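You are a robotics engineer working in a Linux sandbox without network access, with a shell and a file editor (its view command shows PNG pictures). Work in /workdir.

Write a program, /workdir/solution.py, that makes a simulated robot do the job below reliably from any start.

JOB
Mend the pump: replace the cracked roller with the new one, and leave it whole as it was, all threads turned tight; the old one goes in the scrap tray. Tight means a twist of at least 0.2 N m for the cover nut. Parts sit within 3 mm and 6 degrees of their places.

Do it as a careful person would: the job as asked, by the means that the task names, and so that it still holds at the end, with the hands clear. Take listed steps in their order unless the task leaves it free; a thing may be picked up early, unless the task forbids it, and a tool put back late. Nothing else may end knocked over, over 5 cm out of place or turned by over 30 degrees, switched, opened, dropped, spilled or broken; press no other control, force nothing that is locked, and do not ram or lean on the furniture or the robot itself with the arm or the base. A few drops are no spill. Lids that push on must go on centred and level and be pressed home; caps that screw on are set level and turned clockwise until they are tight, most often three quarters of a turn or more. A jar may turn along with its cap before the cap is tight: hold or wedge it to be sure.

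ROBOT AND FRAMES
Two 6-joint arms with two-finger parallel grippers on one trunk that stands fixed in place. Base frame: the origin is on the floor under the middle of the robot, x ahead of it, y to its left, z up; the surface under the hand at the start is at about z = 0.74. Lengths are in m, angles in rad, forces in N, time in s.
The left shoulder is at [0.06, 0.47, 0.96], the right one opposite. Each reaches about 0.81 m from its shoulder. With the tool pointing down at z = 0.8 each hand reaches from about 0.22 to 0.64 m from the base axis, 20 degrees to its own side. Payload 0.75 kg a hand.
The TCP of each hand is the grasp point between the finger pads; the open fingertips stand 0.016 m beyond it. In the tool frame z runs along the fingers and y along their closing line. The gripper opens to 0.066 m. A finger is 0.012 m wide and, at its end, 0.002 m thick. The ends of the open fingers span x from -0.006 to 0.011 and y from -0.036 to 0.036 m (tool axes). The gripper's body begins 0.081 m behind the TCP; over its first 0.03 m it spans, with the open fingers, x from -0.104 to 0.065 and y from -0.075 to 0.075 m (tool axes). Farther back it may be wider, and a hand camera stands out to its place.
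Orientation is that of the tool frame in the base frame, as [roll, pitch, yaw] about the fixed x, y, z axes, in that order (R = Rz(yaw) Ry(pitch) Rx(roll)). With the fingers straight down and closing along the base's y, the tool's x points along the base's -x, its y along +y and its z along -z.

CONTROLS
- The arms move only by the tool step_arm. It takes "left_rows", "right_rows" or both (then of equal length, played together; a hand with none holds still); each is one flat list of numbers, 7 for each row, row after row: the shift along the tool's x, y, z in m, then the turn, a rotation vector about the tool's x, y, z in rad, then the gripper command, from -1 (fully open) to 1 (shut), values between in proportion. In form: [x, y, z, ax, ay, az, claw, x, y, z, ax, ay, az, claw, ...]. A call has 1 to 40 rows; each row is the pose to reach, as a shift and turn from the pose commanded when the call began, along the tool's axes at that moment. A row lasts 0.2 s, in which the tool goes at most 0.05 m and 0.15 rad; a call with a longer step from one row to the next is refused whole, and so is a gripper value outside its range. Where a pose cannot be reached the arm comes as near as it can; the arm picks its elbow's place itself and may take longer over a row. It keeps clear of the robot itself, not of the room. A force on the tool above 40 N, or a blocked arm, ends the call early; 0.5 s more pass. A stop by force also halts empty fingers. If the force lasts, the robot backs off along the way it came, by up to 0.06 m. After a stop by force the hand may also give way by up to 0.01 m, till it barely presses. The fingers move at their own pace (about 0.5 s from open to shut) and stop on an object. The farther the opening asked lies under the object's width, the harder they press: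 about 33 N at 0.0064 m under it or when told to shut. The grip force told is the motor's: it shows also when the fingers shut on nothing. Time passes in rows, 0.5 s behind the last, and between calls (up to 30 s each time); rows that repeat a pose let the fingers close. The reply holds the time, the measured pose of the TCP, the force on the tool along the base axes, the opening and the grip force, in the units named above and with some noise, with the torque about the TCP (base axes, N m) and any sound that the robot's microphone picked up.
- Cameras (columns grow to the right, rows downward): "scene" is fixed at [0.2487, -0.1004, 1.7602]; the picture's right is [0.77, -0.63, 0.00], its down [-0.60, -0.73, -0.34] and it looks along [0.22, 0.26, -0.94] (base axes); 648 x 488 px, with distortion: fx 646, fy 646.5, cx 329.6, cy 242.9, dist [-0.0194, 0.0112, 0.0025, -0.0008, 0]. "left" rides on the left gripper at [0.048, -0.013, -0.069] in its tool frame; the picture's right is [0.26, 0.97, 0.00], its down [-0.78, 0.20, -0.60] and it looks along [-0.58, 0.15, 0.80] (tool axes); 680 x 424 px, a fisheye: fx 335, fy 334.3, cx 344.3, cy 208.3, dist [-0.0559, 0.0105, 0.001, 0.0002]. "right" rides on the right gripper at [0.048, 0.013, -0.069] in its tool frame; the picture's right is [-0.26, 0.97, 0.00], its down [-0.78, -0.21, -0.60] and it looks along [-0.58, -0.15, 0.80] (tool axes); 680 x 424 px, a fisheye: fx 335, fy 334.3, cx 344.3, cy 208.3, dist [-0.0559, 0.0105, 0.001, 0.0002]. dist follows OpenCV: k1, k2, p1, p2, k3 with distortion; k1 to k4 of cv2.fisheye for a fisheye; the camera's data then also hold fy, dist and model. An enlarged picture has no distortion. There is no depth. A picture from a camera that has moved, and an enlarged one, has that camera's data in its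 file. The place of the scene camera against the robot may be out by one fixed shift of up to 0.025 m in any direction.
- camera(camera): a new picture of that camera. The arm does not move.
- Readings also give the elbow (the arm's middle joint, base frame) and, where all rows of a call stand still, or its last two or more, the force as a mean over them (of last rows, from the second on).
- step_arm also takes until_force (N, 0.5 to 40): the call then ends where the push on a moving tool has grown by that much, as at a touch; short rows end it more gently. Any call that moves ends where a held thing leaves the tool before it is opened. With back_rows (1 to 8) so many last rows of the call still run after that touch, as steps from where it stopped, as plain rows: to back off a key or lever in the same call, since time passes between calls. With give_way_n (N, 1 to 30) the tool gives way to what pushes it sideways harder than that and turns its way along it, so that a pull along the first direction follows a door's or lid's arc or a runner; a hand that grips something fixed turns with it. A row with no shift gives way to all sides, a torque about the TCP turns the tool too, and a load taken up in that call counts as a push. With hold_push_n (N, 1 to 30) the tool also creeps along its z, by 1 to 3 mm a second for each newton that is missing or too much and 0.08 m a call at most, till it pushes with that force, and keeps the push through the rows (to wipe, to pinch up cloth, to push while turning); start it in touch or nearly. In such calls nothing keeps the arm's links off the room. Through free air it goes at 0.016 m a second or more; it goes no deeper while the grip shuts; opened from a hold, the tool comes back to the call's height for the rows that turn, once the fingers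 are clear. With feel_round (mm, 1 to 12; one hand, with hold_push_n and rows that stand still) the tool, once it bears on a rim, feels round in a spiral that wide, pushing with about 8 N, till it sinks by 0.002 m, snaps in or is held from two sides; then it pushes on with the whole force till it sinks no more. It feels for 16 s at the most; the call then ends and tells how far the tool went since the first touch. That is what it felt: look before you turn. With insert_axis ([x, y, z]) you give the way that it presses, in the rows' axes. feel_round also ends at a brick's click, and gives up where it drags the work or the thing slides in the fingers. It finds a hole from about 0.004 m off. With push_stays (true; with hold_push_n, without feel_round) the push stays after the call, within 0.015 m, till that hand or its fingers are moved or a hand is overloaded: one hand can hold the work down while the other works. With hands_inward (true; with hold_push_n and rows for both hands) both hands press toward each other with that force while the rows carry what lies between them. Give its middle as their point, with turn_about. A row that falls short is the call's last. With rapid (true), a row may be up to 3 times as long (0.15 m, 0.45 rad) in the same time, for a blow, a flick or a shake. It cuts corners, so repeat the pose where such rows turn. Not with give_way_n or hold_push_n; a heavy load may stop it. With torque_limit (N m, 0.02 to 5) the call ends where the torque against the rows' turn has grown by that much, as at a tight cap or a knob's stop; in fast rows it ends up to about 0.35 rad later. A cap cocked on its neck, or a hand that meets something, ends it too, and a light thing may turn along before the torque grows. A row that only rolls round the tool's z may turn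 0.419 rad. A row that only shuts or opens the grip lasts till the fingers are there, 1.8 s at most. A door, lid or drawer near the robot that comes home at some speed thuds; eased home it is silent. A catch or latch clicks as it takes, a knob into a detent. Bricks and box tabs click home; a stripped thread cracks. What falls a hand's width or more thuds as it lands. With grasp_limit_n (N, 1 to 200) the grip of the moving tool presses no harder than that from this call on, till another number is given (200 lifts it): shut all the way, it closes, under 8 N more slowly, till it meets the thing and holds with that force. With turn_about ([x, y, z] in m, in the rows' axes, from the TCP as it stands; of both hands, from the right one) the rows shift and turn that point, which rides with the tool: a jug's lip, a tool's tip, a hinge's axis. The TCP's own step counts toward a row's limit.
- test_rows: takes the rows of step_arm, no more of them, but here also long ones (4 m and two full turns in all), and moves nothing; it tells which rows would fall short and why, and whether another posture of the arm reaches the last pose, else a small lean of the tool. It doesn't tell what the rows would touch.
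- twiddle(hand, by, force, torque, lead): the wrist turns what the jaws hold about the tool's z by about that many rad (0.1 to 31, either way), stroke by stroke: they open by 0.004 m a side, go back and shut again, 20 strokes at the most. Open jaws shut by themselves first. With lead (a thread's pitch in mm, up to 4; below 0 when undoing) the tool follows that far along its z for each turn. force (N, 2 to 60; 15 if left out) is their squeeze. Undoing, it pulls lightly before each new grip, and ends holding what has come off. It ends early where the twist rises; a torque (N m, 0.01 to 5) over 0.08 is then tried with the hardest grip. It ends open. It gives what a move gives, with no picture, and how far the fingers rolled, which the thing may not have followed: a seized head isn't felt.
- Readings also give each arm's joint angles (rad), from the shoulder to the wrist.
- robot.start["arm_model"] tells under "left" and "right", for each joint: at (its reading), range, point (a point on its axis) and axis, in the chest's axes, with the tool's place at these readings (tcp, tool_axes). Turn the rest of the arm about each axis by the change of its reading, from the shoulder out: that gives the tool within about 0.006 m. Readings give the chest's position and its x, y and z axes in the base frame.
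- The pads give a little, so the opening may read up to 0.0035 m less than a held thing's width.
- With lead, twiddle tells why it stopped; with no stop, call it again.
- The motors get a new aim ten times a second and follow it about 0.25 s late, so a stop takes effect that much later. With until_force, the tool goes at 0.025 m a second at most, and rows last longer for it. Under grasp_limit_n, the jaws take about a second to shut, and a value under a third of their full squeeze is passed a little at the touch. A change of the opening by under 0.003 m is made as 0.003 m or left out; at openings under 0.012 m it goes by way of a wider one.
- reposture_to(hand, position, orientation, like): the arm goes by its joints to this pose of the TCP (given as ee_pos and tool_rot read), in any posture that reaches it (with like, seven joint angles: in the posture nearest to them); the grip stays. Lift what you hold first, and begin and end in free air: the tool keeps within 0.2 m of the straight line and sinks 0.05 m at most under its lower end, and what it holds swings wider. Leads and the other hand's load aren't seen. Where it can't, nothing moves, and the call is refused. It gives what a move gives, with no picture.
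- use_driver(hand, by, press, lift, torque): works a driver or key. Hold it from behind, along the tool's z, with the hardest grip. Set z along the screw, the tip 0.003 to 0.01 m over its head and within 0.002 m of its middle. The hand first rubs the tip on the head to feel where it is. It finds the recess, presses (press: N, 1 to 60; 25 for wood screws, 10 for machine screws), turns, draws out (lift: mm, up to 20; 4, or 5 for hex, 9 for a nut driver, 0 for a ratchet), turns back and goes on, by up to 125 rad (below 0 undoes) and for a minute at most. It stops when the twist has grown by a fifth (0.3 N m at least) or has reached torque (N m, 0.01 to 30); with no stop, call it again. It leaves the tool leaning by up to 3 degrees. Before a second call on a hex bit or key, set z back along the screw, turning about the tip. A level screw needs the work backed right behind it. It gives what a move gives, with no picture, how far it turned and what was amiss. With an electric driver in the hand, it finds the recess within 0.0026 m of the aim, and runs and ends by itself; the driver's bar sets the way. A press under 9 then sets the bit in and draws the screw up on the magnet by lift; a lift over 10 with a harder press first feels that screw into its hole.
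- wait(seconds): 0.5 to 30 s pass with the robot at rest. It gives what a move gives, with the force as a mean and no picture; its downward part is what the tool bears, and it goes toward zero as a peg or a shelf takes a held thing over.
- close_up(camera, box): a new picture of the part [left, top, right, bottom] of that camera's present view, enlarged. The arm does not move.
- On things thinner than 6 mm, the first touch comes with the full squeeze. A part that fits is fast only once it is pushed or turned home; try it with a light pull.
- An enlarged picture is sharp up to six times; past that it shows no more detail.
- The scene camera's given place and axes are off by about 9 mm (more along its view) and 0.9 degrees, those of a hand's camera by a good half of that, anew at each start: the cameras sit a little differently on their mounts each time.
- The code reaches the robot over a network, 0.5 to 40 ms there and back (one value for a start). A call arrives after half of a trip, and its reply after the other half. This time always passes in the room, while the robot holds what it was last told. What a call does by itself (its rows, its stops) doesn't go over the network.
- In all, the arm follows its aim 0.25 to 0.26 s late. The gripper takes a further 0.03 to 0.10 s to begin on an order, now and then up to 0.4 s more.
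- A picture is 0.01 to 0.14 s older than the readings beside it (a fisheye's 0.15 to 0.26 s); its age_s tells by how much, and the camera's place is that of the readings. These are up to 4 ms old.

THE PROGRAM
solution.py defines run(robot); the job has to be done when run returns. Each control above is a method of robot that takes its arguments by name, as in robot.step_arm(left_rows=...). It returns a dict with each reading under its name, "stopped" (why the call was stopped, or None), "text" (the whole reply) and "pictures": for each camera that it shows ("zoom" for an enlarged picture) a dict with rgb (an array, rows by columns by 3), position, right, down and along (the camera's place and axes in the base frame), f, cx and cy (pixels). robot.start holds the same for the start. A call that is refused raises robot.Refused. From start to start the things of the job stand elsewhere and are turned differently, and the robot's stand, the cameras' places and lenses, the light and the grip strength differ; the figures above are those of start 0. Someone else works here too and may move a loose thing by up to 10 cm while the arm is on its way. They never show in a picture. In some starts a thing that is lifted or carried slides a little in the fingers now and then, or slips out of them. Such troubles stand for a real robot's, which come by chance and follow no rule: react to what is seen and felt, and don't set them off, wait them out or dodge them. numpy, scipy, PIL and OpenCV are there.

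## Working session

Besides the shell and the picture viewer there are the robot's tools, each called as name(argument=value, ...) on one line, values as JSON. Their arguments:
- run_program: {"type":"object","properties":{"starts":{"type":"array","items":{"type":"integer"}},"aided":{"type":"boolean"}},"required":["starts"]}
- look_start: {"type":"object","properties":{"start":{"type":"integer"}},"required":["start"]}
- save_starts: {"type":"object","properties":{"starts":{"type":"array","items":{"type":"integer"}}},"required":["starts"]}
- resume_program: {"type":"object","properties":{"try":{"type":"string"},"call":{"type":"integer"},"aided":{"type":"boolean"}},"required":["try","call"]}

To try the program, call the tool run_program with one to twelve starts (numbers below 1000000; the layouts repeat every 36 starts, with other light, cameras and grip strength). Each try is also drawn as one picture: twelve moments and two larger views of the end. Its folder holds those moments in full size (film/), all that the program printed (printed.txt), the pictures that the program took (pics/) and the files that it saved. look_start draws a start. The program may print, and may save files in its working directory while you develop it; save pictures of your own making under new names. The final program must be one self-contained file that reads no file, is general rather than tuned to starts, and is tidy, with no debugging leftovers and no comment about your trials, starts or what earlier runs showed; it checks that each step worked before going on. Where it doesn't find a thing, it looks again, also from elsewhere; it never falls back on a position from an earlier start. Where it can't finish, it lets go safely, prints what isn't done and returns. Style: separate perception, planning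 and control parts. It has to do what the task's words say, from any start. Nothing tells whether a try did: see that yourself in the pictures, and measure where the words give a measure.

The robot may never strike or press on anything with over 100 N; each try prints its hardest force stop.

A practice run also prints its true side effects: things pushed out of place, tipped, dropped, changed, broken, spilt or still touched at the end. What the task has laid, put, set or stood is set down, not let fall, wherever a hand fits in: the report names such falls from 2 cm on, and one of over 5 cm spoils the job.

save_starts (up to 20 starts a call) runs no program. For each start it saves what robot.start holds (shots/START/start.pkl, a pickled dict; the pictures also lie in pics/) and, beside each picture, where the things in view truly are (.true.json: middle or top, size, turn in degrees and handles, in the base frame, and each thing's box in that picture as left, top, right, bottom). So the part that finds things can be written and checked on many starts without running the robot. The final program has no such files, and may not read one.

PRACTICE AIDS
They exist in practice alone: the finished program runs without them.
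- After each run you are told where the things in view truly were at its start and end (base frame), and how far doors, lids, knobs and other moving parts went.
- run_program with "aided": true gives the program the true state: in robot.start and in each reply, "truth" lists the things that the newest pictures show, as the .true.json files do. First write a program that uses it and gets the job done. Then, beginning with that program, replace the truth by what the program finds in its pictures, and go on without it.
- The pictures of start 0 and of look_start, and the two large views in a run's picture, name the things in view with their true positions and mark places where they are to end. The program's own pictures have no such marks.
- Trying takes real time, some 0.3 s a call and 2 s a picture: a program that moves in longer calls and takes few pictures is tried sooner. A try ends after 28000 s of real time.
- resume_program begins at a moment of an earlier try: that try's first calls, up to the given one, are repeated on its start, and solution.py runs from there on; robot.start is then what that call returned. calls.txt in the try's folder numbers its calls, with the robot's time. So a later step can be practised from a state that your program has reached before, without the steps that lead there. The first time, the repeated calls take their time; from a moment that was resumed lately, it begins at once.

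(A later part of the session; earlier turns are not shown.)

```bash
cd /workdir && ls && ls dev src && wc -l src/*.py
```

```text
build.py
dev
lay.py
lg.sh
m.png
m2.png
mont.py
pics
runs
shots
sm.sh
solution.py
src
src_037
src_041
start0
dev:
ba.py
ba1.pkl
ed.py
inj.py
lib.py
off.py
t1.py
t10.py
t11.py
t12.py
t13.py
t14.py
t15.py
t16.py
t17.py
t2.py
t20.py
t21.py
t22.py
t23.py
t24.py
t25.py
t26.py
t27.py
t28.py
t29.py
t3.py
t30.py
t31.py
t32.py
t33.py
t34.py
t35.py
t36.py
t37.py
t38.py
t39.py
t4.py
t40.py
t41.py
t42.py
t43.py
t44.py
t45.py
t46.py
t47.py
t48.py
t49.py
t5.py
t50.py
t51.py
t6.py
t60.py
t61.py
t62.py
t63.py
t64.py
t65.py
t66.py
t7.py
t8.py
t9.py
viz.py
wrap.py
x.py
x1.py
x10.py
x11.py
x2.py
x3.py
x4.py
x5.py
x6.py
x7.py
x8.py
x9.py
x_base.py
x_drop.py
x_reach.py

src:
a_geometry.py
a_kin.py
b_shapes.py
c_fit.py
c_search.py
d_calib.py
e_scene.py
f_plan.py
g_arm.py
h_hand.py
i_job.py
  107 src/a_geometry.py
   57 src/a_kin.py
  363 src/b_shapes.py
  199 src/c_fit.py
   86 src/c_search.py
   81 src/d_calib.py
  291 src/e_scene.py
  272 src/f_plan.py
  150 src/g_arm.py
  375 src/h_hand.py
  181 src/i_job.py
 2162 total
```

```bash
cd /workdir && cat src/a_geometry.py src/a_kin.py src/b_shapes.py
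```

```text
"""Mend the dosing pump: swap the cracked roller for the new one and close the pump up again.

Parts of the program: geometry, shapes of the things, perception, planning, control, the job.
All poses are in the base frame as the working arm reads it. The hand camera tells where the
pump and the parts lie in that frame, afresh at every place, which cancels the arm's own errors.
"""
import math
from dataclasses import dataclass, field, replace
from functools import cache, partial

import cv2
import numpy as np
from scipy import ndimage
from scipy.spatial import ConvexHull
from scipy.spatial.transform import Rotation

# ============================================================================ geometry

MM = 0.001
DEG = math.pi / 180
UP = np.array([0.0, 0.0, 1.0])


def unit(v):
    v = np.asarray(v, float)
    return v / np.maximum(np.linalg.norm(v, axis=-1, keepdims=True), 1e-12)


def norm(v):
    return float(np.linalg.norm(v))


def wrap(angle, period=2 * math.pi):
    return (angle + period / 2) % period - period / 2


def ramp(values, low, high):
    return np.clip((values - low) / (high - low), 0, 1)


def circle(radius, count, first=0.0):
    angles = first + np.arange(count) * 2 * math.pi / count
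    return radius * np.column_stack([np.cos(angles), np.sin(angles)])


def rot(vector):
    return Rotation.from_rotvec(np.asarray(vector, float)).as_matrix()


def rot_z(angle):
    return rot(UP * angle)


def upright(heading):
    """The tool's axes with the fingers down and its camera on the side of this heading."""
    return rot_z(heading) @ np.diag([1.0, -1.0, -1.0])


def rotvec(matrix):
    return Rotation.from_matrix(matrix).as_rotvec()


def swing(a, b):
    """The smallest rotation that takes direction a to direction b."""
    axis = np.cross(a, b)
    return rot(unit(axis) * math.atan2(norm(axis), float(np.dot(a, b))))


def angle_between(a, b):
    return math.atan2(norm(np.cross(a, b)), float(np.dot(a, b)))


class Pose:
    """A rigid transform: place p and axes R."""

    def __init__(self, p=(0, 0, 0), R=np.eye(3)):
        self.p, self.R = np.array(p, float), np.array(R, float)

    def __matmul__(self, other):
        return Pose(self.R @ other.p + self.p, self.R @ other.R)

    def __call__(self, points):
        return np.asarray(points, float) @ self.R.T + self.p

    def inverse(self):
        return Pose(-self.R.T @ self.p, self.R.T)

    def shifted(self, shift):
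        return Pose(self.p + shift, self.R)

    def raised(self, height):
        return self.shifted(UP * height)

    def spun(self, angle):
        return Pose(self.p, rot_z(angle) @ self.R)

    def turned(self, vector, about):
        turn = rot(vector)
        return Pose(about + turn @ (self.p - about), turn @ self.R)

    @property
    def axis(self):
        return self.R[:, 2]

    @property
    def yaw(self):
        return math.atan2(self.R[1, 0], self.R[0, 0])


class Chain:
    """The kinematics of one arm, from the model that the robot gives."""

    def __init__(self, model, chest):
        self.used = [j for j, axis in enumerate(model["axis"]) if norm(axis) > 0]
        self.at = np.array(model["at"])[self.used]
        self.range = np.array(model["range"])[self.used]
        self.points = chest(np.array(model["point"])[self.used])
        self.axes = unit(np.array(model["axis"])[self.used] @ chest.R.T)
        self.tool = chest @ Pose(model["tcp"], rot(rotvec(np.array(model["tool_axes"]).T)))
        self.shoulder = self.points[1]
        self.reach = norm(self.points[2] - self.points[1]) + norm(self.points[4] - self.points[2])
        self.wrist_length = norm(self.tool.p - self.points[4])

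    def forward(self, q):
        """The tool's pose and the Jacobian (shift, turn) at joint angles q."""
        turns = Rotation.from_rotvec(self.axes * (q - self.at)[:, None]).as_matrix()
        p, R, points, axes = np.zeros(3), np.eye(3), [], []
        for point, axis, turn in zip(self.points, self.axes, turns):
            points.append(R @ point + p)
            axes.append(R @ axis)
            p, R = p + R @ (point - turn @ point), R @ turn
        pose = Pose(p, R) @ self.tool
        return pose, np.vstack([np.cross(axes, pose.p - np.array(points)).T, np.array(axes).T])

    def inverse(self, target, q):
        """The joint angles near q that give the pose, or come nearest to it."""
        for _ in range(30):
            pose, jacobian = self.forward(q)
            miss = difference(target, pose)
            if np.abs(miss).max() < 1e-6:
                break
            damping = 1e-7 + 0.05 * miss[:3] @ miss[:3]
            step = np.linalg.solve(jacobian.T @ jacobian + damping * np.eye(6), jacobian.T @ miss)
            q = q + step / max(1.0, np.abs(step).max() / 0.4)
        return q

    def spare_reach(self, pose):
        """How much farther from the shoulder the wrist could go."""
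        return self.reach - norm(pose.p - self.wrist_length * pose.axis - self.shoulder)


def difference(a, b):
    """Shift and turn that take pose b to pose a."""
    return np.concatenate([a.p - b.p, rotvec(a.R @ b.R.T)])


def nudged(pose, change, pivot):
    return pose.turned(change[3:], pivot).shifted(change[:3])


def spread(shift, turn, axes=np.eye(3)):
    """A covariance of shift and turn from their sizes along and about the given axes."""
    frame = np.kron(np.eye(2), axes)
    return frame @ np.diag(np.concatenate([np.ones(3) * shift, np.ones(3) * turn]) ** 2) @ frame.T


# ============================================================================ shapes of the things

COLOURS = {
    "board": (65, 100, 135), "white": (200, 197, 182), "dark": (62, 62, 62), "black": (42, 42, 42),
    "red": (150, 55, 50), "steel": (140, 148, 152), "roller": (172, 172, 166), "brown": (100, 72, 48),
    "yellow": (170, 135, 15), "tube": (170, 160, 130), "hole": (25, 25, 25), "unknown": (0, 0, 0),
    "glass": (0, 0, 0),
}
MATERIALS = list(COLOURS)
PALETTE = np.array([COLOURS[name] for name in MATERIALS], float)


@dataclass(frozen=True)
class Prism:
    """An upright prism with round corners (a cylinder where half is zero), in mm."""
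    colour: str
    radius: float
    bottom: float
    top: float
    at: tuple = (0.0, 0.0)
    half: tuple = (0.0, 0.0)
    fillet: float = 0.0
    bore: float = 0.0
    weight: float = 1.0
    spacing: float = 2.0

    @property
    def middle(self):
        return (self.top + self.bottom) / 2

    def moved(self, x, y, z):
        return replace(self, at=(self.at[0] + x, self.at[1] + y), bottom=self.bottom + z, top=self.top + z)

    def distance(self, points):
        """How far points lie outside the cross-section."""
        x, y = (np.abs(points[:, k] - self.at[k]) - self.half[k] for k in (0, 1))
        return np.hypot(np.maximum(x, 0), np.maximum(y, 0)) + np.minimum(np.maximum(x, y), 0) - self.radius

    def skin(self):
        flat = self.outline(self.radius)[0]
        return np.vstack([np.column_stack([flat, np.full(len(flat), z)]) for z in (self.bottom, self.top)])

    def outline(self, radius):
        """Points round the cross-section, and their outward normals."""
        a, b = self.half
        count = max(5, int(self.radius * math.pi / 2 / self.spacing))
        points, normals = [], []
        for k, corner in enumerate(np.array([(a, b), (-a, b), (-a, -b), (a, -b)])):
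            angles = (k + (np.arange(count) + 0.5) / count) * math.pi / 2
            arc = np.column_stack([np.cos(angles), np.sin(angles)])
            points.append(corner + radius * arc)
            normals.append(arc)
            side = np.round([-math.sin(k * math.pi / 2), math.cos(k * math.pi / 2)])
            steps = np.arange(self.spacing / 2, 2 * (b if k % 2 else a), self.spacing)
            points.append(corner + radius * side + np.outer(steps, [-side[1], side[0]]))
            normals.append(np.tile(side, (len(steps), 1)))
        return np.vstack(points) + self.at, np.vstack(normals)

    def edges(self, eye):
        """The outer contour as seen from eye: points and outward normals."""
        points, normals = [], []
        flat, out = self.outline(self.radius - self.fillet)
        for level, sign in ((self.top - self.fillet, 1), (self.bottom + self.fillet, -1)):
            across = np.sum((eye[:2] - flat) * out, axis=1)
            along = sign * (eye[2] - level)
            spread = np.arccos(np.clip(self.fillet / np.hypot(across, along), -1, 1))
            for side in (1, -1):
                phi = wrap(np.arctan2(along, across) + side * spread)
                ok = (phi >= 0) & (phi <= math.pi / 2)
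                n = np.column_stack([out[ok] * np.cos(phi[ok])[:, None], sign * np.sin(phi[ok])])
                points.append(np.column_stack([flat[ok], np.full(ok.sum(), level)]) + self.fillet * n)
                normals.append(n)
        levels = np.arange(self.bottom + self.fillet + 0.75, self.top - self.fillet - 0.5, self.spacing)
        for signs in np.array([(1, 1), (-1, 1), (-1, -1), (1, -1)]):
            centre = signs * self.half + self.at
            to_eye = eye[:2] - centre
            if norm(to_eye) > self.radius:
                for side in (1, -1):
                    phi = math.atan2(to_eye[1], to_eye[0]) + side * math.acos(self.radius / norm(to_eye))
                    n = np.array([math.cos(phi), math.sin(phi), 0.0])
                    if np.all(n[:2] * signs >= 0):
                        points.append(np.append(centre, 0) + self.radius * n + np.outer(levels, UP))
                        normals.append(np.tile(n, (len(levels), 1)))
        return np.vstack(points), np.vstack(normals)

    def hit(self, eye, rays):
        """How far along each ray it is first met (inf if never)."""
        start = eye - (*self.at, self.middle)
        size = np.array([self.half[0] + self.radius, self.half[1] + self.radius, (self.top - self.bottom) / 2])
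        size = size - 0.15 * self.fillet
        safe = np.where(np.abs(rays) < 1e-9, 1e-9, rays)
        first, second = (-size - start) / safe, (size - start) / safe
        enter, leave = np.minimum(first, second).max(axis=1), np.maximum(first, second).min(axis=1)
        if self.half == (0.0, 0.0):
            a = np.sum(safe[:, :2] ** 2, axis=1)
            middle = -(safe[:, :2] @ start[:2]) / a
            gap = start[:2] @ start[:2] / a - middle ** 2
            width = np.sqrt(np.maximum(self.radius ** 2 / a - gap, 0))
            enter, leave = np.maximum(enter, middle - width), np.minimum(leave, middle + width)
            width = np.sqrt(np.maximum(self.bore ** 2 / a - gap, 0))
            enter = np.where(np.abs(enter - middle) < width, middle + width, enter)
        return np.where((enter < leave) & (enter > 0), enter, np.inf)


@dataclass(frozen=True)
class Barrel:
    """An upright cylinder laid along y, with its middle at this level over the origin."""
    prism: Prism
    level: float

    @property
    def colour(self):
        return self.prism.colour

    @property
    def weight(self):
        return self.prism.weight

    @property
    def pose(self):
        return Pose((0, -self.prism.middle, self.level), rot((-math.pi / 2, 0, 0)))

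    def edges(self, eye):
        points, normals = self.prism.edges(self.pose.inverse()(eye))
        return self.pose(points), normals @ self.pose.R.T

    def hit(self, eye, rays):
        return self.prism.hit(self.pose.inverse()(eye), rays @ self.pose.R)


class Hull:
    """A convex solid, in mm, that only hides things."""
    colour, weight = "unknown", 0.0

    def __init__(self, corners):
        self.corners = np.array(corners, float)
        self.planes = np.unique(ConvexHull(corners).equations.round(6), axis=0)

    def skin(self):
        return np.linspace(self.corners[:, None], self.corners, 12).reshape(-1, 3)

    def hit(self, eye, rays):
        slope = rays @ self.planes[:, :3].T
        slope = np.where(np.abs(slope) < 1e-9, 1e-9, slope)
        t = -(self.planes[:, :3] @ eye + self.planes[:, 3]) / slope
        enter = np.where(slope < 0, t, -np.inf).max(axis=1)
        leave = np.where(slope > 0, t, np.inf).min(axis=1)
        return np.where((enter < leave) & (leave > 0), np.maximum(enter, 0), np.inf)


@dataclass(frozen=True)
class Ridge:
    """A straight contour, in mm, with the solid on the side away from outward."""
    start: tuple
    end: tuple
    outward: tuple
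    colour: str = "black"
    weight: float = 1.0
    spacing: float = 0.7

    def edges(self, eye):
        start, end = np.array(self.start, float), np.array(self.end, float)
        points = np.linspace(start, end, max(6, int(norm(end - start) / self.spacing)))[1:-1]
        n = unit(np.cross(end - start, eye - points))
        return points, n * np.sign(n @ self.outward)[:, None]

    def hit(self, eye, rays):
        return np.full(len(rays), np.inf)


@dataclass(frozen=True)
class Rim:
    """A level circle, in mm, that is lighter (shade 1) or darker (shade -1) inside than outside."""
    radius: float
    level: float
    shade: int
    at: tuple = (0.0, 0.0)
    near_side_only: bool = False
    colour: str = "hole"
    weight: float = 0.45

    def moved(self, x, y, z):
        return replace(self, at=(self.at[0] + x, self.at[1] + y), level=self.level + z)

    def edges(self, eye):
        out = circle(1.0, int(6 * self.radius))
        points = np.column_stack([self.radius * out + self.at, np.full(len(out), self.level)])
        out = np.column_stack([out, np.zeros(len(out))])
        n = unit(np.cross(np.cross(UP, out), eye - points))
        n *= np.sign(np.sum(n * out, axis=1))[:, None]
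        shown = (np.sum(unit(eye - points) * out, axis=1) > 0.1) | (not self.near_side_only)
        return points[shown], n[shown]

    def hit(self, eye, rays):
        return np.full(len(rays), np.inf)


@dataclass
class Body:
    """Solids that move together; the pose is in m."""
    solids: list
    pose: Pose = field(default_factory=Pose)


@dataclass(frozen=True)
class Probe:
    """Points, in mm, that show a tint (sign 1) or do not (sign -1) at one of some heights."""
    tint: str
    sign: int
    heights: tuple
    points: np.ndarray


@dataclass(frozen=True, eq=False)
class Kind:
    """What a thing looks like and how it is held. Its origin is the middle of its foot; sizes in mm.

    heading is the side of it on which the hand's camera is to be; fallen holds its kinds when it
    lies on its side and when it stands on its head.
    """
    solids: list
    probes: list
    symmetry: float = 0.0
    width: float = 0.0
    grip_level: float = 0.0
    heading: float = 270 * DEG
    fallen: tuple = ()

    @property
    def flat_sided(self):
        return self.symmetry == math.pi

    @property
    def prisms(self):
        return [solid for solid in self.solids if isinstance(solid, Prism)]

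    @property
    def radius(self):
        return max(norm(np.abs(solid.at) + solid.half) + solid.radius for solid in self.prisms)

    @property
    def height(self):
        return max(solid.top for solid in self.prisms)


def mirrored(*points):
    return np.array([(sx * x, sy * y) for x, y in points for sx in (1, -1) for sy in (1, -1)], float)


def surround(tint, level, points):
    """A light thing shows only against the board; others show against any tint but their own."""
    return Probe("board", 1, (level,), points) if tint == "light" else Probe(tint, -1, (level,), points)


def disc_probes(tint, inner, outer, top):
    return [Probe(tint, 1, (top,), np.vstack([circle(radius, 12) for radius in inner])),
            surround(tint, top, circle(outer, 16))]


def lying_kind(prisms, tint, width):
    """A round thing on its side, with its top along y."""
    r, half = prisms[0].radius, (prisms[0].top - prisms[0].bottom) / 2
    return Kind([*(Barrel(prism, r) for prism in prisms), Prism("glass", 1, 0, 2 * r, half=(r - 1, half - 1), weight=0)],
                [Probe(tint, 1, (r + 2,), mirrored(*((x, y * half) for x in (2, 6) for y in (0.2, 0.75)))),
                 surround(tint, r, mirrored((3, half + 10), (12, half + 9), (r + 7, 4), (r + 7, half)))],
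                symmetry=math.pi, width=width, grip_level=r + 9)


def roller_kind(colour, tint):
    body = Prism(colour, 11, 0, 30, spacing=1)
    return Kind([body, Rim(4.3, 30, -1), Rim(11, 30, 1, near_side_only=True)], disc_probes(tint, (7.5,), 16, 30),
                width=21, grip_level=34, fallen=(lying_kind([body], tint, 21),))


def nut_kind():
    knurl, collar = Prism("black", 12.72, 4.6, 15.3, spacing=1), Prism("black", 8, 0, 4.6, weight=0)
    flipped = Kind([knurl.moved(0, 0, -4.6), collar.moved(0, 0, 10.7), Rim(3.35, 15.3, -1)],
                   disc_probes("dark", (8,), 18, 11), width=24, grip_level=19.5)
    lying = lying_kind([knurl, Prism("unknown", 8.5, 0, 21, weight=0)], "dark", 24)
    return Kind([knurl, collar], disc_probes("dark", (8,), 18, 15), width=24, grip_level=22.5, heading=math.pi,
                fallen=(lying, flipped))


def cap_kind():
    body = Prism("red", 11.9, 0, 16.2, fillet=1.5, spacing=1)
    flipped = Kind([body, Rim(4, 16.2, -1)], disc_probes("red", (8,), 17, 16), width=23, grip_level=19)
    return Kind([body], disc_probes("red", (3, 8), 17, 16), width=23, grip_level=19,
                fallen=(lying_kind([body], "red", 23), flipped))


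STUD_X, STUD_TOP, PIN_TOP, SHAFT_TOP = 82.0, 112.0, 119.0, 143.0
BOX_TOP, BOARD_THICKNESS = 75.0, 10.0
PINS = circle(25.0, 3, 270 * DEG)

DRIVE = Kind(
    [Prism("white", 6, 3, BOX_TOP, half=(99, 64), fillet=6, spacing=3), Prism("dark", 52.9, 75, 94.8, bore=42),
     Prism("dark", 0.01, 0, 15, at=(0, -70), half=(103, 1.5), weight=0),
     Ridge((-94, -70.3, 64.5), (94, -70.3, 64.5), (0, 0, 1), "dark", weight=0.3, spacing=3),
     Prism("tube", 41, 75, 88, bore=36.5, weight=0), Prism("steel", 36, 75, 82, weight=0),
     Prism("steel", 4, 82, SHAFT_TOP, weight=0),
     *(solid for side in (1, -1) for solid in (
         Prism("dark", 0.01, 75, 94, at=(side * 62, 0), half=(12, 7.87)),
         Prism("dark", 11.9, 75, 94.8, at=(side * STUD_X, 0)),
         Prism("steel", 3, 95, STUD_TOP, at=(side * STUD_X, 0), weight=0),
         Prism("tube", 3, 82, 88, at=(side * 39, 54), half=(0, 20), weight=0)))],
    [Probe("light", 1, (75,), mirrored((92, 57), (92, 35), (65, 57), (70, 40), (30, 60))),
     Probe("dark", 1, (95,), np.vstack([mirrored((82, 5), (66, 0)), circle(48, 12)])),
     Probe("board", 1, (0, 75), mirrored((118, 20), (118, 60), (95, 83), (55, 83), (20, 83)))],
    symmetry=math.pi)
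NUT, CAP = nut_kind(), cap_kind()
PLATE = Kind([Prism("steel", 33, 0, 4, spacing=1.5), Prism("steel", 11, 4, 21, weight=0), Rim(4.7, 21, -1),
              *(Rim(4, 4, -1, tuple(pin)) for pin in PINS)],
             disc_probes("light", (17, 28), 39, 4), symmetry=120 * DEG, width=21, grip_level=23)
COVER = Kind([Prism("black", 3.1, 61.2, 79.2, half=(16.76, 3.83), fillet=3.1, spacing=1),
              Prism("glass", 47, 5, 61, weight=0),
              *(Prism("glass", 53 - abs(x) / 2, 0, 5, at=(x, 0), weight=0) for x in (-82, -55, -28, 0, 28, 55, 82))],
             [Probe("dark", 1, (78,), mirrored((3, 3), (9, 3), (15, 3))),
              Probe("dark", -1, (61, 79), mirrored((26, 3), (5, 13), (16, 13)))],
             symmetry=math.pi, width=13, grip_level=83, heading=math.pi)
ROLLER = roller_kind("roller", "light")
CRACKED_ROLLER = roller_kind("brown", "brown")
TRAY = Kind([Prism("yellow", 8, 0, 26, half=(42, 32))],
            [Probe("yellow", 1, (4, 26), mirrored((44, 12), (44, 32), (25, 34), (8, 34), (20, 20))),
             Probe("yellow", -1, (0, 26), mirrored((57, 12), (57, 32), (38, 47), (12, 47)))],
            symmetry=math.pi)
TRAY_FLOOR = 4.0


def finger_ridges(opening):
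    """The contours of the two fingertips, in the tool frame."""
    y = opening / MM / 2 - 0.07
    return [ridge for s in (1, -1) for ridge in (
        Ridge((8.24, s * y, 16), (-0.69, s * y, 16), (0, -s, 1)),
        Ridge((-1.55, s * (y + 0.1), 15), (-9.76, s * (y + 2.3), -8), (-1, -s, 0)),
        Ridge((8.94, s * (y + 2.33), 15), (12.34, s * (y + 9.59), -2), (1, s * 0.2, 1)))]


def finger_hulls(opening, margin=0.8):
    """The room that the two fingers take up, in the tool frame."""
    y, m = opening / MM / 2, margin
    tip = [(x, dy, 16 + m) for x in (-1.2 - m, 8.7 + m) for dy in (-m, 2 + m)]
    waist = [(x, dy, -32) for x in (-19 - m, 18.4 + m) for dy in (4.5 - m, 22.7 + m)]
    root = [(x, dy, z) for x in (-28, 32) for dy in (6, 32) for z in (-38, -75)]
    return [Hull([(x, s * (y + dy), z) for x, dy, z in corners])
            for s in (1, -1) for corners in (tip + waist, waist + root)]


@cache
def hand_points(opening):
    """Points on the fingers, the gripper's body, its camera and the wrist, in the tool frame (m)."""
    depths, points = (0, 25, 45, 55, 70), []
    for depth in range(0, 81, 8):
        near, far, thick = (np.interp(depth, depths, sizes) for sizes in (
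            (9, 14, 18, 23, 28), (-1, -10, -19.5, -23, -28), (2, 13, 22, 25.5, 27)))
        points += [(x, s * (opening / MM / 2 + y), 16 - depth) for x in np.linspace(far, near, 5)
                   for y in (0.096 * depth, thick) for s in (1, -1)]
    for xs, half_width, z in (((-32, 32), 75, -72), ((-104, -40), 28, -95), ((40, 65), 24, -61)):
        ys = np.linspace(-half_width, half_width, half_width // 6)
        points += [(x, y, z) for x in np.linspace(*xs, 6) for y in ys]
    points += [(*xy, z) for xy in circle(55, 10) for z in (-130, -165, -200, -235)]
    return np.array(points) * MM
```

```bash
cd /workdir && cat src/c_fit.py src/c_search.py src/d_calib.py
```

```text
# ============================================================================ perception: pictures and contours

class View:
    """One picture with its lens and the pose of its camera (x right, y down, z ahead)."""

    def __init__(self, picture, pose=None):
        self.rgb = np.asarray(picture["rgb"], np.float32)
        self.smooth = cv2.GaussianBlur(self.rgb, (0, 0), 0.8)
        self.pose = pose or camera_pose(picture)
        self.focal = np.array([picture["f"], picture.get("fy", picture["f"])], float)
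        self.centre = np.array([picture["cx"], picture["cy"]], float) - PIXEL_MIDDLE
        self.model, self.dist = picture.get("model"), np.asarray(picture.get("dist", np.zeros(5)), float)
        self.size = np.array(self.rgb.shape[1::-1])

    def project(self, points):
        """Pixels of points; far outside the picture for those that the lens cannot see."""
        local = (np.asarray(points, float) - self.pose.p) @ self.pose.R
        xy = local[..., :2] / np.maximum(local[..., 2:], 1e-6)
        r = np.maximum(np.linalg.norm(xy, axis=-1, keepdims=True), 1e-9)
        if self.model == "fisheye":
            theta = np.arctan(r)
            xy = xy / r * theta * np.polyval([*self.dist[3::-1], 1], theta ** 2)
            xy = np.where(theta > FISHEYE_RIM, 1e3, xy)
        elif self.model:
            k1, k2, p1, p2 = self.dist[:4]
            x, y = xy[..., :1], xy[..., 1:]
            skew = np.concatenate([2 * p1 * x * y + p2 * (r ** 2 + 2 * x ** 2),
                                   2 * p2 * x * y + p1 * (r ** 2 + 2 * y ** 2)], axis=-1)
            xy = np.where(r > 1.2, 1e3, xy * (1 + k1 * r ** 2 + k2 * r ** 4) + skew)
        return xy * self.focal + self.centre

    def inside(self, pixels, margin=2):
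        return np.all((pixels >= margin) & (pixels <= self.size - 1 - margin), axis=-1)

    def colours(self, pixels):
        """Colours at a 2-D array of pixels."""
        grid = np.clip(pixels, -10, 5000).astype(np.float32)
        return cv2.remap(self.smooth, grid[..., 0], grid[..., 1], cv2.INTER_LINEAR, borderMode=cv2.BORDER_REPLICATE)


PIXEL_MIDDLE = 0.5
FISHEYE_RIM = 58 * DEG


def camera_pose(picture):
    axes = np.column_stack([picture["right"], picture["down"], picture["along"]])
    return Pose(picture["position"], rot(rotvec(axes)))


def cast(bodies, eye, rays, skip=None):
    """Distance to the first solid along each ray, and its material.

    skip is (body, numbers): for each ray, the one solid of that body that it passes through.
    """
    depth, material = np.full(len(rays), np.inf), np.zeros(len(rays), int)
    for body in bodies:
        start, local = body.pose.inverse()(eye) / MM, rays @ body.pose.R
        for number, solid in enumerate(body.solids):
            if solid.colour == "glass":
                continue
            t = solid.hit(start, local) * MM
            nearer = t < depth
            if skip is not None and body is skip[0]:
                nearer &= skip[1] != number
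            depth[nearer], material[nearer] = t[nearer], MATERIALS.index(solid.colour)
    return depth, material


@dataclass
class Contour:
    """Visible contour points of a body (in its frame) and the step in colour expected across each."""
    points: np.ndarray
    normals: np.ndarray
    step: np.ndarray
    weight: np.ndarray

    def __getitem__(self, chosen):
        return Contour(*(values[chosen] for values in vars(self).values()))

    def __len__(self):
        return len(self.points)


def visible_contour(body, others, view):
    eye = view.pose.p
    local_eye = body.pose.inverse()(eye) / MM
    pieces = [(k, s, *s.edges(local_eye)) for k, s in enumerate(body.solids) if s.weight]
    points, normals = (np.concatenate([piece[i] for piece in pieces]) for i in (2, 3))
    number, own, weight, shade = np.vstack([
        np.tile([k, MATERIALS.index(s.colour), s.weight, getattr(s, "shade", 0)], (len(p), 1))
        for k, s, p, _ in pieces]).T
    number, own, points = number.astype(int), own.astype(int), points * MM
    probes = body.pose(points + 0.4 * MM * normals) - eye
    depth, behind = cast([body, *others], eye, unit(probes), (body, number))
    step = np.where(shade[:, None], shade[:, None] * PALETTE[MATERIALS.index("white")], PALETTE[own] - PALETTE[behind])
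    strength = np.linalg.norm(step, axis=1)
    on_board = (behind == 0) & (PALETTE[own].sum(axis=1) > 250)
    step[on_board] -= 0.7 * step[on_board].mean(axis=1, keepdims=True)
    keep = (depth > np.linalg.norm(probes, axis=1) - 1.5 * MM) & (strength > 55)
    keep &= ((behind != MATERIALS.index("unknown")) | (shade != 0)) & view.inside(view.project(body.pose(points)), 4)
    return Contour(points, normals, unit(step), weight)[keep]


def image_frame(contour, pose, view):
    """Pixels of the contour points and their outward normals in the picture."""
    points = pose(contour.points)
    along = np.cross(contour.normals @ pose.R.T, unit(points - view.pose.p))
    pixels = view.project(points)
    tangent = unit(view.project(points + 1e-5 * along) - pixels)
    normal = np.column_stack([tangent[:, 1], -tangent[:, 0]])
    outward = view.project(pose(contour.points + 1e-5 * contour.normals)) - pixels
    return pixels, normal * np.sign(np.sum(normal * outward, axis=1))[:, None]


def edge_responses(contour, pixels, normals, view, reach):
    """For each point, how well the picture steps as expected, from reach pixels inside to reach outside."""
    offsets = np.arange(-reach - 1, reach + 1.01, 0.5)
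    spots = pixels[:, None] + offsets[:, None] * normals[:, None]
    tangents = (normals[:, ::-1] * (1, -1))[:, None]
    colours = sum(view.colours(spots + side * tangents) for side in (-1.2, 0, 1.2)) / 3
    profile = np.einsum("nkc,nc->nk", colours, contour.step)
    slope = (profile[:, :-2] - profile[:, 2:]) * view.inside(spots[:, 1:-1], 1)
    return offsets[1:-1], slope / (colours.mean(axis=(1, 2))[:, None] + 25)


def find_edges(contour, pixels, normals, view, reach):
    """Offsets in pixels to the best edge near each point, and how far each can be trusted (0 to 1)."""
    offsets, response = edge_responses(contour, pixels, normals, view, reach)
    middle = response[:, 1:-1]
    peaks = (middle >= response[:, :-2]) & (middle > response[:, 2:]) & (middle > 0)
    score = np.where(peaks, np.sqrt(np.maximum(middle, 0)) * np.exp(-0.5 * (offsets[1:-1] / reach) ** 2), 0)
    rows, best = np.arange(len(pixels)), score.argmax(axis=1) + 1
    before, peak, after = (response[rows, best + i] for i in (-1, 0, 1))
    fine = 0.25 * (before - after) / np.minimum(before - 2 * peak + after, -1e-9)
    trust = np.clip((peak - 0.012) / 0.05, 0, 1) * (score.max(axis=1) > 0)
    return offsets[best] + np.clip(fine, -0.25, 0.25), trust


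@dataclass
class Fit:
    """A fitted pose, the share of the contour that was found, and the uncertainty (shift, turn)."""
    pose: Pose
    share: float
    count: int
    change: np.ndarray
    covariance: np.ndarray

    @property
    def merit(self):
        """The points of the contour that were found, less those that were not."""
        return self.count * (2 - 1 / self.share)

    def surprise(self, doubt):
        """How unlikely the change is for this doubt: the square of so many standard deviations."""
        return float(self.change @ np.linalg.solve(doubt, self.change))


def fit_body(body, others, views, doubt, pivot, reaches):
    """Move a body till its contour lies on the edges in the views.

    doubt is the covariance of its given pose at the pivot; reaches are the search ranges of the
    rounds, in pixels of a hand camera's plain picture.
    """
    stiffness = np.linalg.inv(doubt)
    change, result = np.zeros(6), Fit(body.pose, 0.0, 0, np.zeros(6), doubt)
    for reach in reaches:
        moved = Body(body.solids, nudged(body.pose, change, pivot))
        rows = []
        for view in views:
            contour = visible_contour(moved, others, view)
            if len(contour) < 5:
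                continue
            scale = max(1.0, view.focal[0] / 335) ** (1.0 if reach > 3 else 0.5)
            pixels, normals = image_frame(contour, moved.pose, view)
            offsets, trust = find_edges(contour, pixels, normals, view, math.ceil(reach * scale))
            slopes = [np.sum((view.project(nudged(body.pose, change + d, pivot)(contour.points)) - pixels) * normals, 1)
                      for d in np.eye(6) * 1e-5]
            slopes = np.column_stack(slopes) / 1e-5
            trust = trust * (np.abs(slopes).max(axis=1) < 1e6)
            rows.append(np.column_stack([slopes / scale, offsets / scale, trust, contour.weight]))
        if not rows:
            return result
        rows = np.vstack(rows)
        slopes, (offsets, trust, weight) = rows[:, :6], rows[:, 6:].T
        step, noise = np.zeros(6), EDGE_NOISE * max(1.0, reach / 4)
        for width in np.geomspace(reach, max(0.5, reach / 6), 8):
            w = trust * weight / (1 + ((offsets - slopes @ step) / width) ** 2) ** 2 / noise ** 2
            information = slopes.T @ (slopes * w[:, None]) + stiffness
            step = np.linalg.solve(information, slopes.T @ (w * offsets) - stiffness @ change)
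        change = change + step
        good = (np.abs(offsets - slopes @ step) * weight < 1.0) & (trust > 0.1)
        result = Fit(nudged(body.pose, change, pivot), float(np.average(good, weights=weight)), int(good.sum()),
                     change, np.linalg.inv(information))
    return result


EDGE_NOISE = 1.0


# ============================================================================ perception: searching the bench by colour

CELL = 3 * MM
GRID = np.stack(np.meshgrid(np.arange(0.12, 0.78, CELL), np.arange(-0.36, 0.66, CELL), indexing="ij"), axis=-1)
BOARD_COLOUR = np.array([85.0, 115.0, 145.0])


def cell_points(height):
    return np.dstack([GRID, np.full(GRID.shape[:2], height)])


def tints(view):
    """How much each pixel belongs to each class of colour, with the blue board as the white balance."""
    rgb = view.smooth + 3
    bluish = (rgb[..., 2] - rgb[..., 0] > 0.11 * rgb.sum(axis=2)) & (rgb.sum(axis=2) > 150)
    if bluish.sum() > 2000:
        rgb = rgb * (BOARD_COLOUR / np.percentile(rgb[bluish], 60, axis=0)).astype(np.float32)
    light = rgb.sum(axis=2) / BOARD_COLOUR.sum()
    r, g, b = np.moveaxis(rgb / rgb.sum(axis=2, keepdims=True), 2, 0)
    board = ramp(b - r, 0.09, 0.12) * ramp(light, 0.25, 0.35)
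    grey = ramp(np.abs(b - r), 0.14, 0.09)
    yellow = ramp(g - b, 0.14, 0.2) * ramp(r - g, -0.02, 0.02)
    return {"board": board,
            "light": grey * ramp(light, 0.72, 0.95),
            "dark": ramp(light, 0.8, 0.62) * (1 - board) * ramp(r - b, 0.2, 0.1),
            "red": ramp(r - g, 0.17, 0.24),
            "brown": ramp(r - b, 0.1, 0.17) * ramp(r - g, 0.24, 0.17) * ramp(r - g, 0.02, 0.05) * (1 - yellow),
            "yellow": yellow}


def open_pixels(view, hiders, level):
    """The part of a picture that the lens shows and that no solid of these bodies above the level hides."""
    columns, rows = np.meshgrid(np.arange(view.size[0]), np.arange(view.size[1]))
    seen = np.hypot(columns - view.centre[0], rows - view.centre[1]) < 0.92 * view.focal[0] * FISHEYE_RIM
    hidden = np.zeros(seen.shape, np.uint8)
    for body in hiders:
        for solid in body.solids:
            if isinstance(solid, (Prism, Hull)):
                skin = body.pose(solid.skin() * MM)
                pixels = view.project(skin)
                pixels = pixels[np.abs(pixels).max(axis=1) < 2000].astype(np.int32)
                if len(pixels) and skin[:, 2].max() > level + 3 * MM:
                    cv2.fillConvexPoly(hidden, cv2.convexHull(pixels), 1)
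    return seen & (cv2.dilate(hidden, np.ones((5, 5), np.uint8)) == 0)


class Chart:
    """The tints of one view laid out on the bench's grid: 1 for yes, -1 for no, 0 where hidden."""

    def __init__(self, view, level, hiders):
        self.view, self.level, self.pixels = view, level, {}
        seen = open_pixels(view, hiders, level)
        self.votes = {name: ((2 * tint - 1) * seen).astype(np.float32) for name, tint in tints(view).items()}

    def layer(self, tint, height):
        if height not in self.pixels:
            pixels = self.view.project(cell_points(self.level + height * MM))
            self.pixels[height] = np.clip(pixels, -10, 5000).astype(np.float32)
        return cv2.remap(self.votes[tint], self.pixels[height], None, cv2.INTER_LINEAR)

    def vote(self, tint, points):
        pixels = np.clip(self.view.project(points), -10, 5000).astype(np.float32)
        return float(cv2.remap(self.votes[tint], pixels[None], None, cv2.INTER_LINEAR).mean())

    def match(self, kind, bonus=0.0, count=1):
        """The best places for a thing of this kind, as (score, pose); bonus is added to the map of scores."""
        layers = [np.max([probe.sign * self.layer(probe.tint, z) for z in probe.heights], axis=0)
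                  for probe in kind.probes]
        yaws = np.arange(0, math.pi, CELL * 2 / (kind.radius * MM)) if kind.flat_sided else [0.0]
        scores = np.zeros((len(yaws), *GRID.shape[:2]), np.float32)
        for score, yaw in zip(scores, yaws):
            for probe, layer in zip(kind.probes, layers):
                cells = np.round(probe.points @ rot_z(yaw)[:2, :2].T * MM / CELL).astype(int)
                half = np.abs(cells).max()
                padded = np.pad(layer, half)
                for i, j in cells + half:
                    score += padded[i:i + layer.shape[0], j:j + layer.shape[1]] / (len(cells) * len(layers))
        best, found = scores.max(axis=0), []
        ranking = cv2.GaussianBlur(best, (0, 0), 0.8) + bonus
        for _ in range(count):
            i, j = np.unravel_index(ranking.argmax(), ranking.shape)
            found.append((float(best[i, j]), Pose([*GRID[i, j], self.level], rot_z(yaws[scores[:, i, j].argmax()]))))
            ranking = ranking - 9 * (np.linalg.norm(GRID - GRID[i, j], axis=2) < 20 * MM)
        return found


# ============================================================================ perception: where the hands truly are

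BOARD_LEVEL = 0.75


class Calibration:
    """A Kalman filter over the errors of both arms and cameras and the place of the pump.

    For each arm: six joint offsets, the sag of three joints and six errors of the camera's mount.
    For the pump: x, y, z and yaw.
    """
    ARM = {"left": slice(0, 15), "right": slice(15, 30)}
    PUMP = slice(30, 34)
    FINGERTIP = np.array([0.0, 0.0, 10 * MM])
    LOCAL_DOUBT = spread(0.5 * MM, 0.12 * DEG)

    def __init__(self, chains):
        self.chains, self.mounts = chains, {}
        arm = np.diag(np.array([1.5 * DEG] * 6 + [0.02] * 3 + [0.3 * MM] * 3 + [0.4 * DEG] * 3) ** 2)
        self.state, self.doubt = np.zeros(34), np.zeros((34, 34))
        self.state[32], self.doubt[32, 32] = BOARD_LEVEL, (6 * MM) ** 2
        for part in self.ARM.values():
            self.doubt[part, part] = arm

    def joint_errors(self, side, q, state=None):
        values = (self.state if state is None else state)[self.ARM[side]]
        lever = self.chains[side].forward(q)[1][2]
        errors = values[:6].copy()
        errors[[1, 2, 4]] += values[6:9] * (lever[[1, 2, 4]] - np.sign(lever[[1, 2, 4]]) * (0.45, 0.3, 0))
        return errors

    def tool(self, side, q, state=None):
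        return self.chains[side].forward(q + self.joint_errors(side, q, state))[0]

    def camera(self, side, q, state=None):
        values = (self.state if state is None else state)[self.ARM[side]]
        return self.tool(side, q, state) @ nudged(self.mounts[side], values[9:], self.FINGERTIP)

    def pump(self, state=None):
        *place, yaw = (self.state if state is None else state)[self.PUMP]
        return Pose(place, rot_z(yaw))

    def doubt_pump(self, shift, turn, pose=None):
        """Allow for the pump having moved by about so much, from where it was or from this pose."""
        if pose:
            self.state = np.concatenate([self.state[:30], pose.p[:2], [self.state[32], pose.yaw]])
        self.doubt = self.doubt + np.diag(np.concatenate([np.zeros(30), [shift, shift, 0, turn]]) ** 2)

    def expectation(self, side, q, pivot):
        """How the pump's seeming pose depends on the state, and the doubt about that pose."""
        camera, pump = self.camera(side, q), self.pump()
        local = pump.inverse()(pivot)
        slopes = np.zeros((6, 34))
        for k in np.r_[self.ARM[side], self.PUMP]:
            state = self.state + 1e-5 * (np.arange(34) == k)
            seeming = camera @ self.camera(side, q, state).inverse() @ self.pump(state)
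            slopes[:, k] = np.concatenate([seeming(local) - pivot, rotvec(seeming.R @ pump.R.T)]) / 1e-5
        return slopes, slopes @ self.doubt @ slopes.T + self.LOCAL_DOUBT

    def learn(self, slopes, expected, fit):
        gain = self.doubt @ slopes.T @ np.linalg.inv(expected)
        self.state = self.state + gain @ fit.change
        self.doubt = self.doubt - gain @ (expected - fit.covariance) @ gain.T


def fit_mount(view, opening):
    """Where the camera truly sits on the gripper, from the fingertips in its view (posed in the tool frame).

    The fit begins at the shift that has the dark fingers stand out best all along their contour.
    """
    ridges, eye = finger_ridges(opening), view.pose
    contour, steps = visible_contour(Body(ridges), [], view)[::2], np.arange(-18, 19) * MM
    shifts = np.stack(np.meshgrid(steps, steps, steps[::2]), axis=-1).reshape(-1, 1, 3) @ eye.R.T
    inner, outer = (view.colours(view.project(contour.points + shifts + side * MM * contour.normals)).sum(axis=2)
                    for side in (-1, 1))
    contrast = np.minimum((outer - inner) / (outer + inner + 25), 0.3).mean(axis=1)
    fit = fit_body(Body(ridges, Pose(shifts[contrast.argmax(), 0])), [], [view], spread(5 * MM, 0.4 * DEG), eye.p,
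                   (8, 6, 4, 2, 2))
    return fit.share, fit.pose.inverse() @ eye
```

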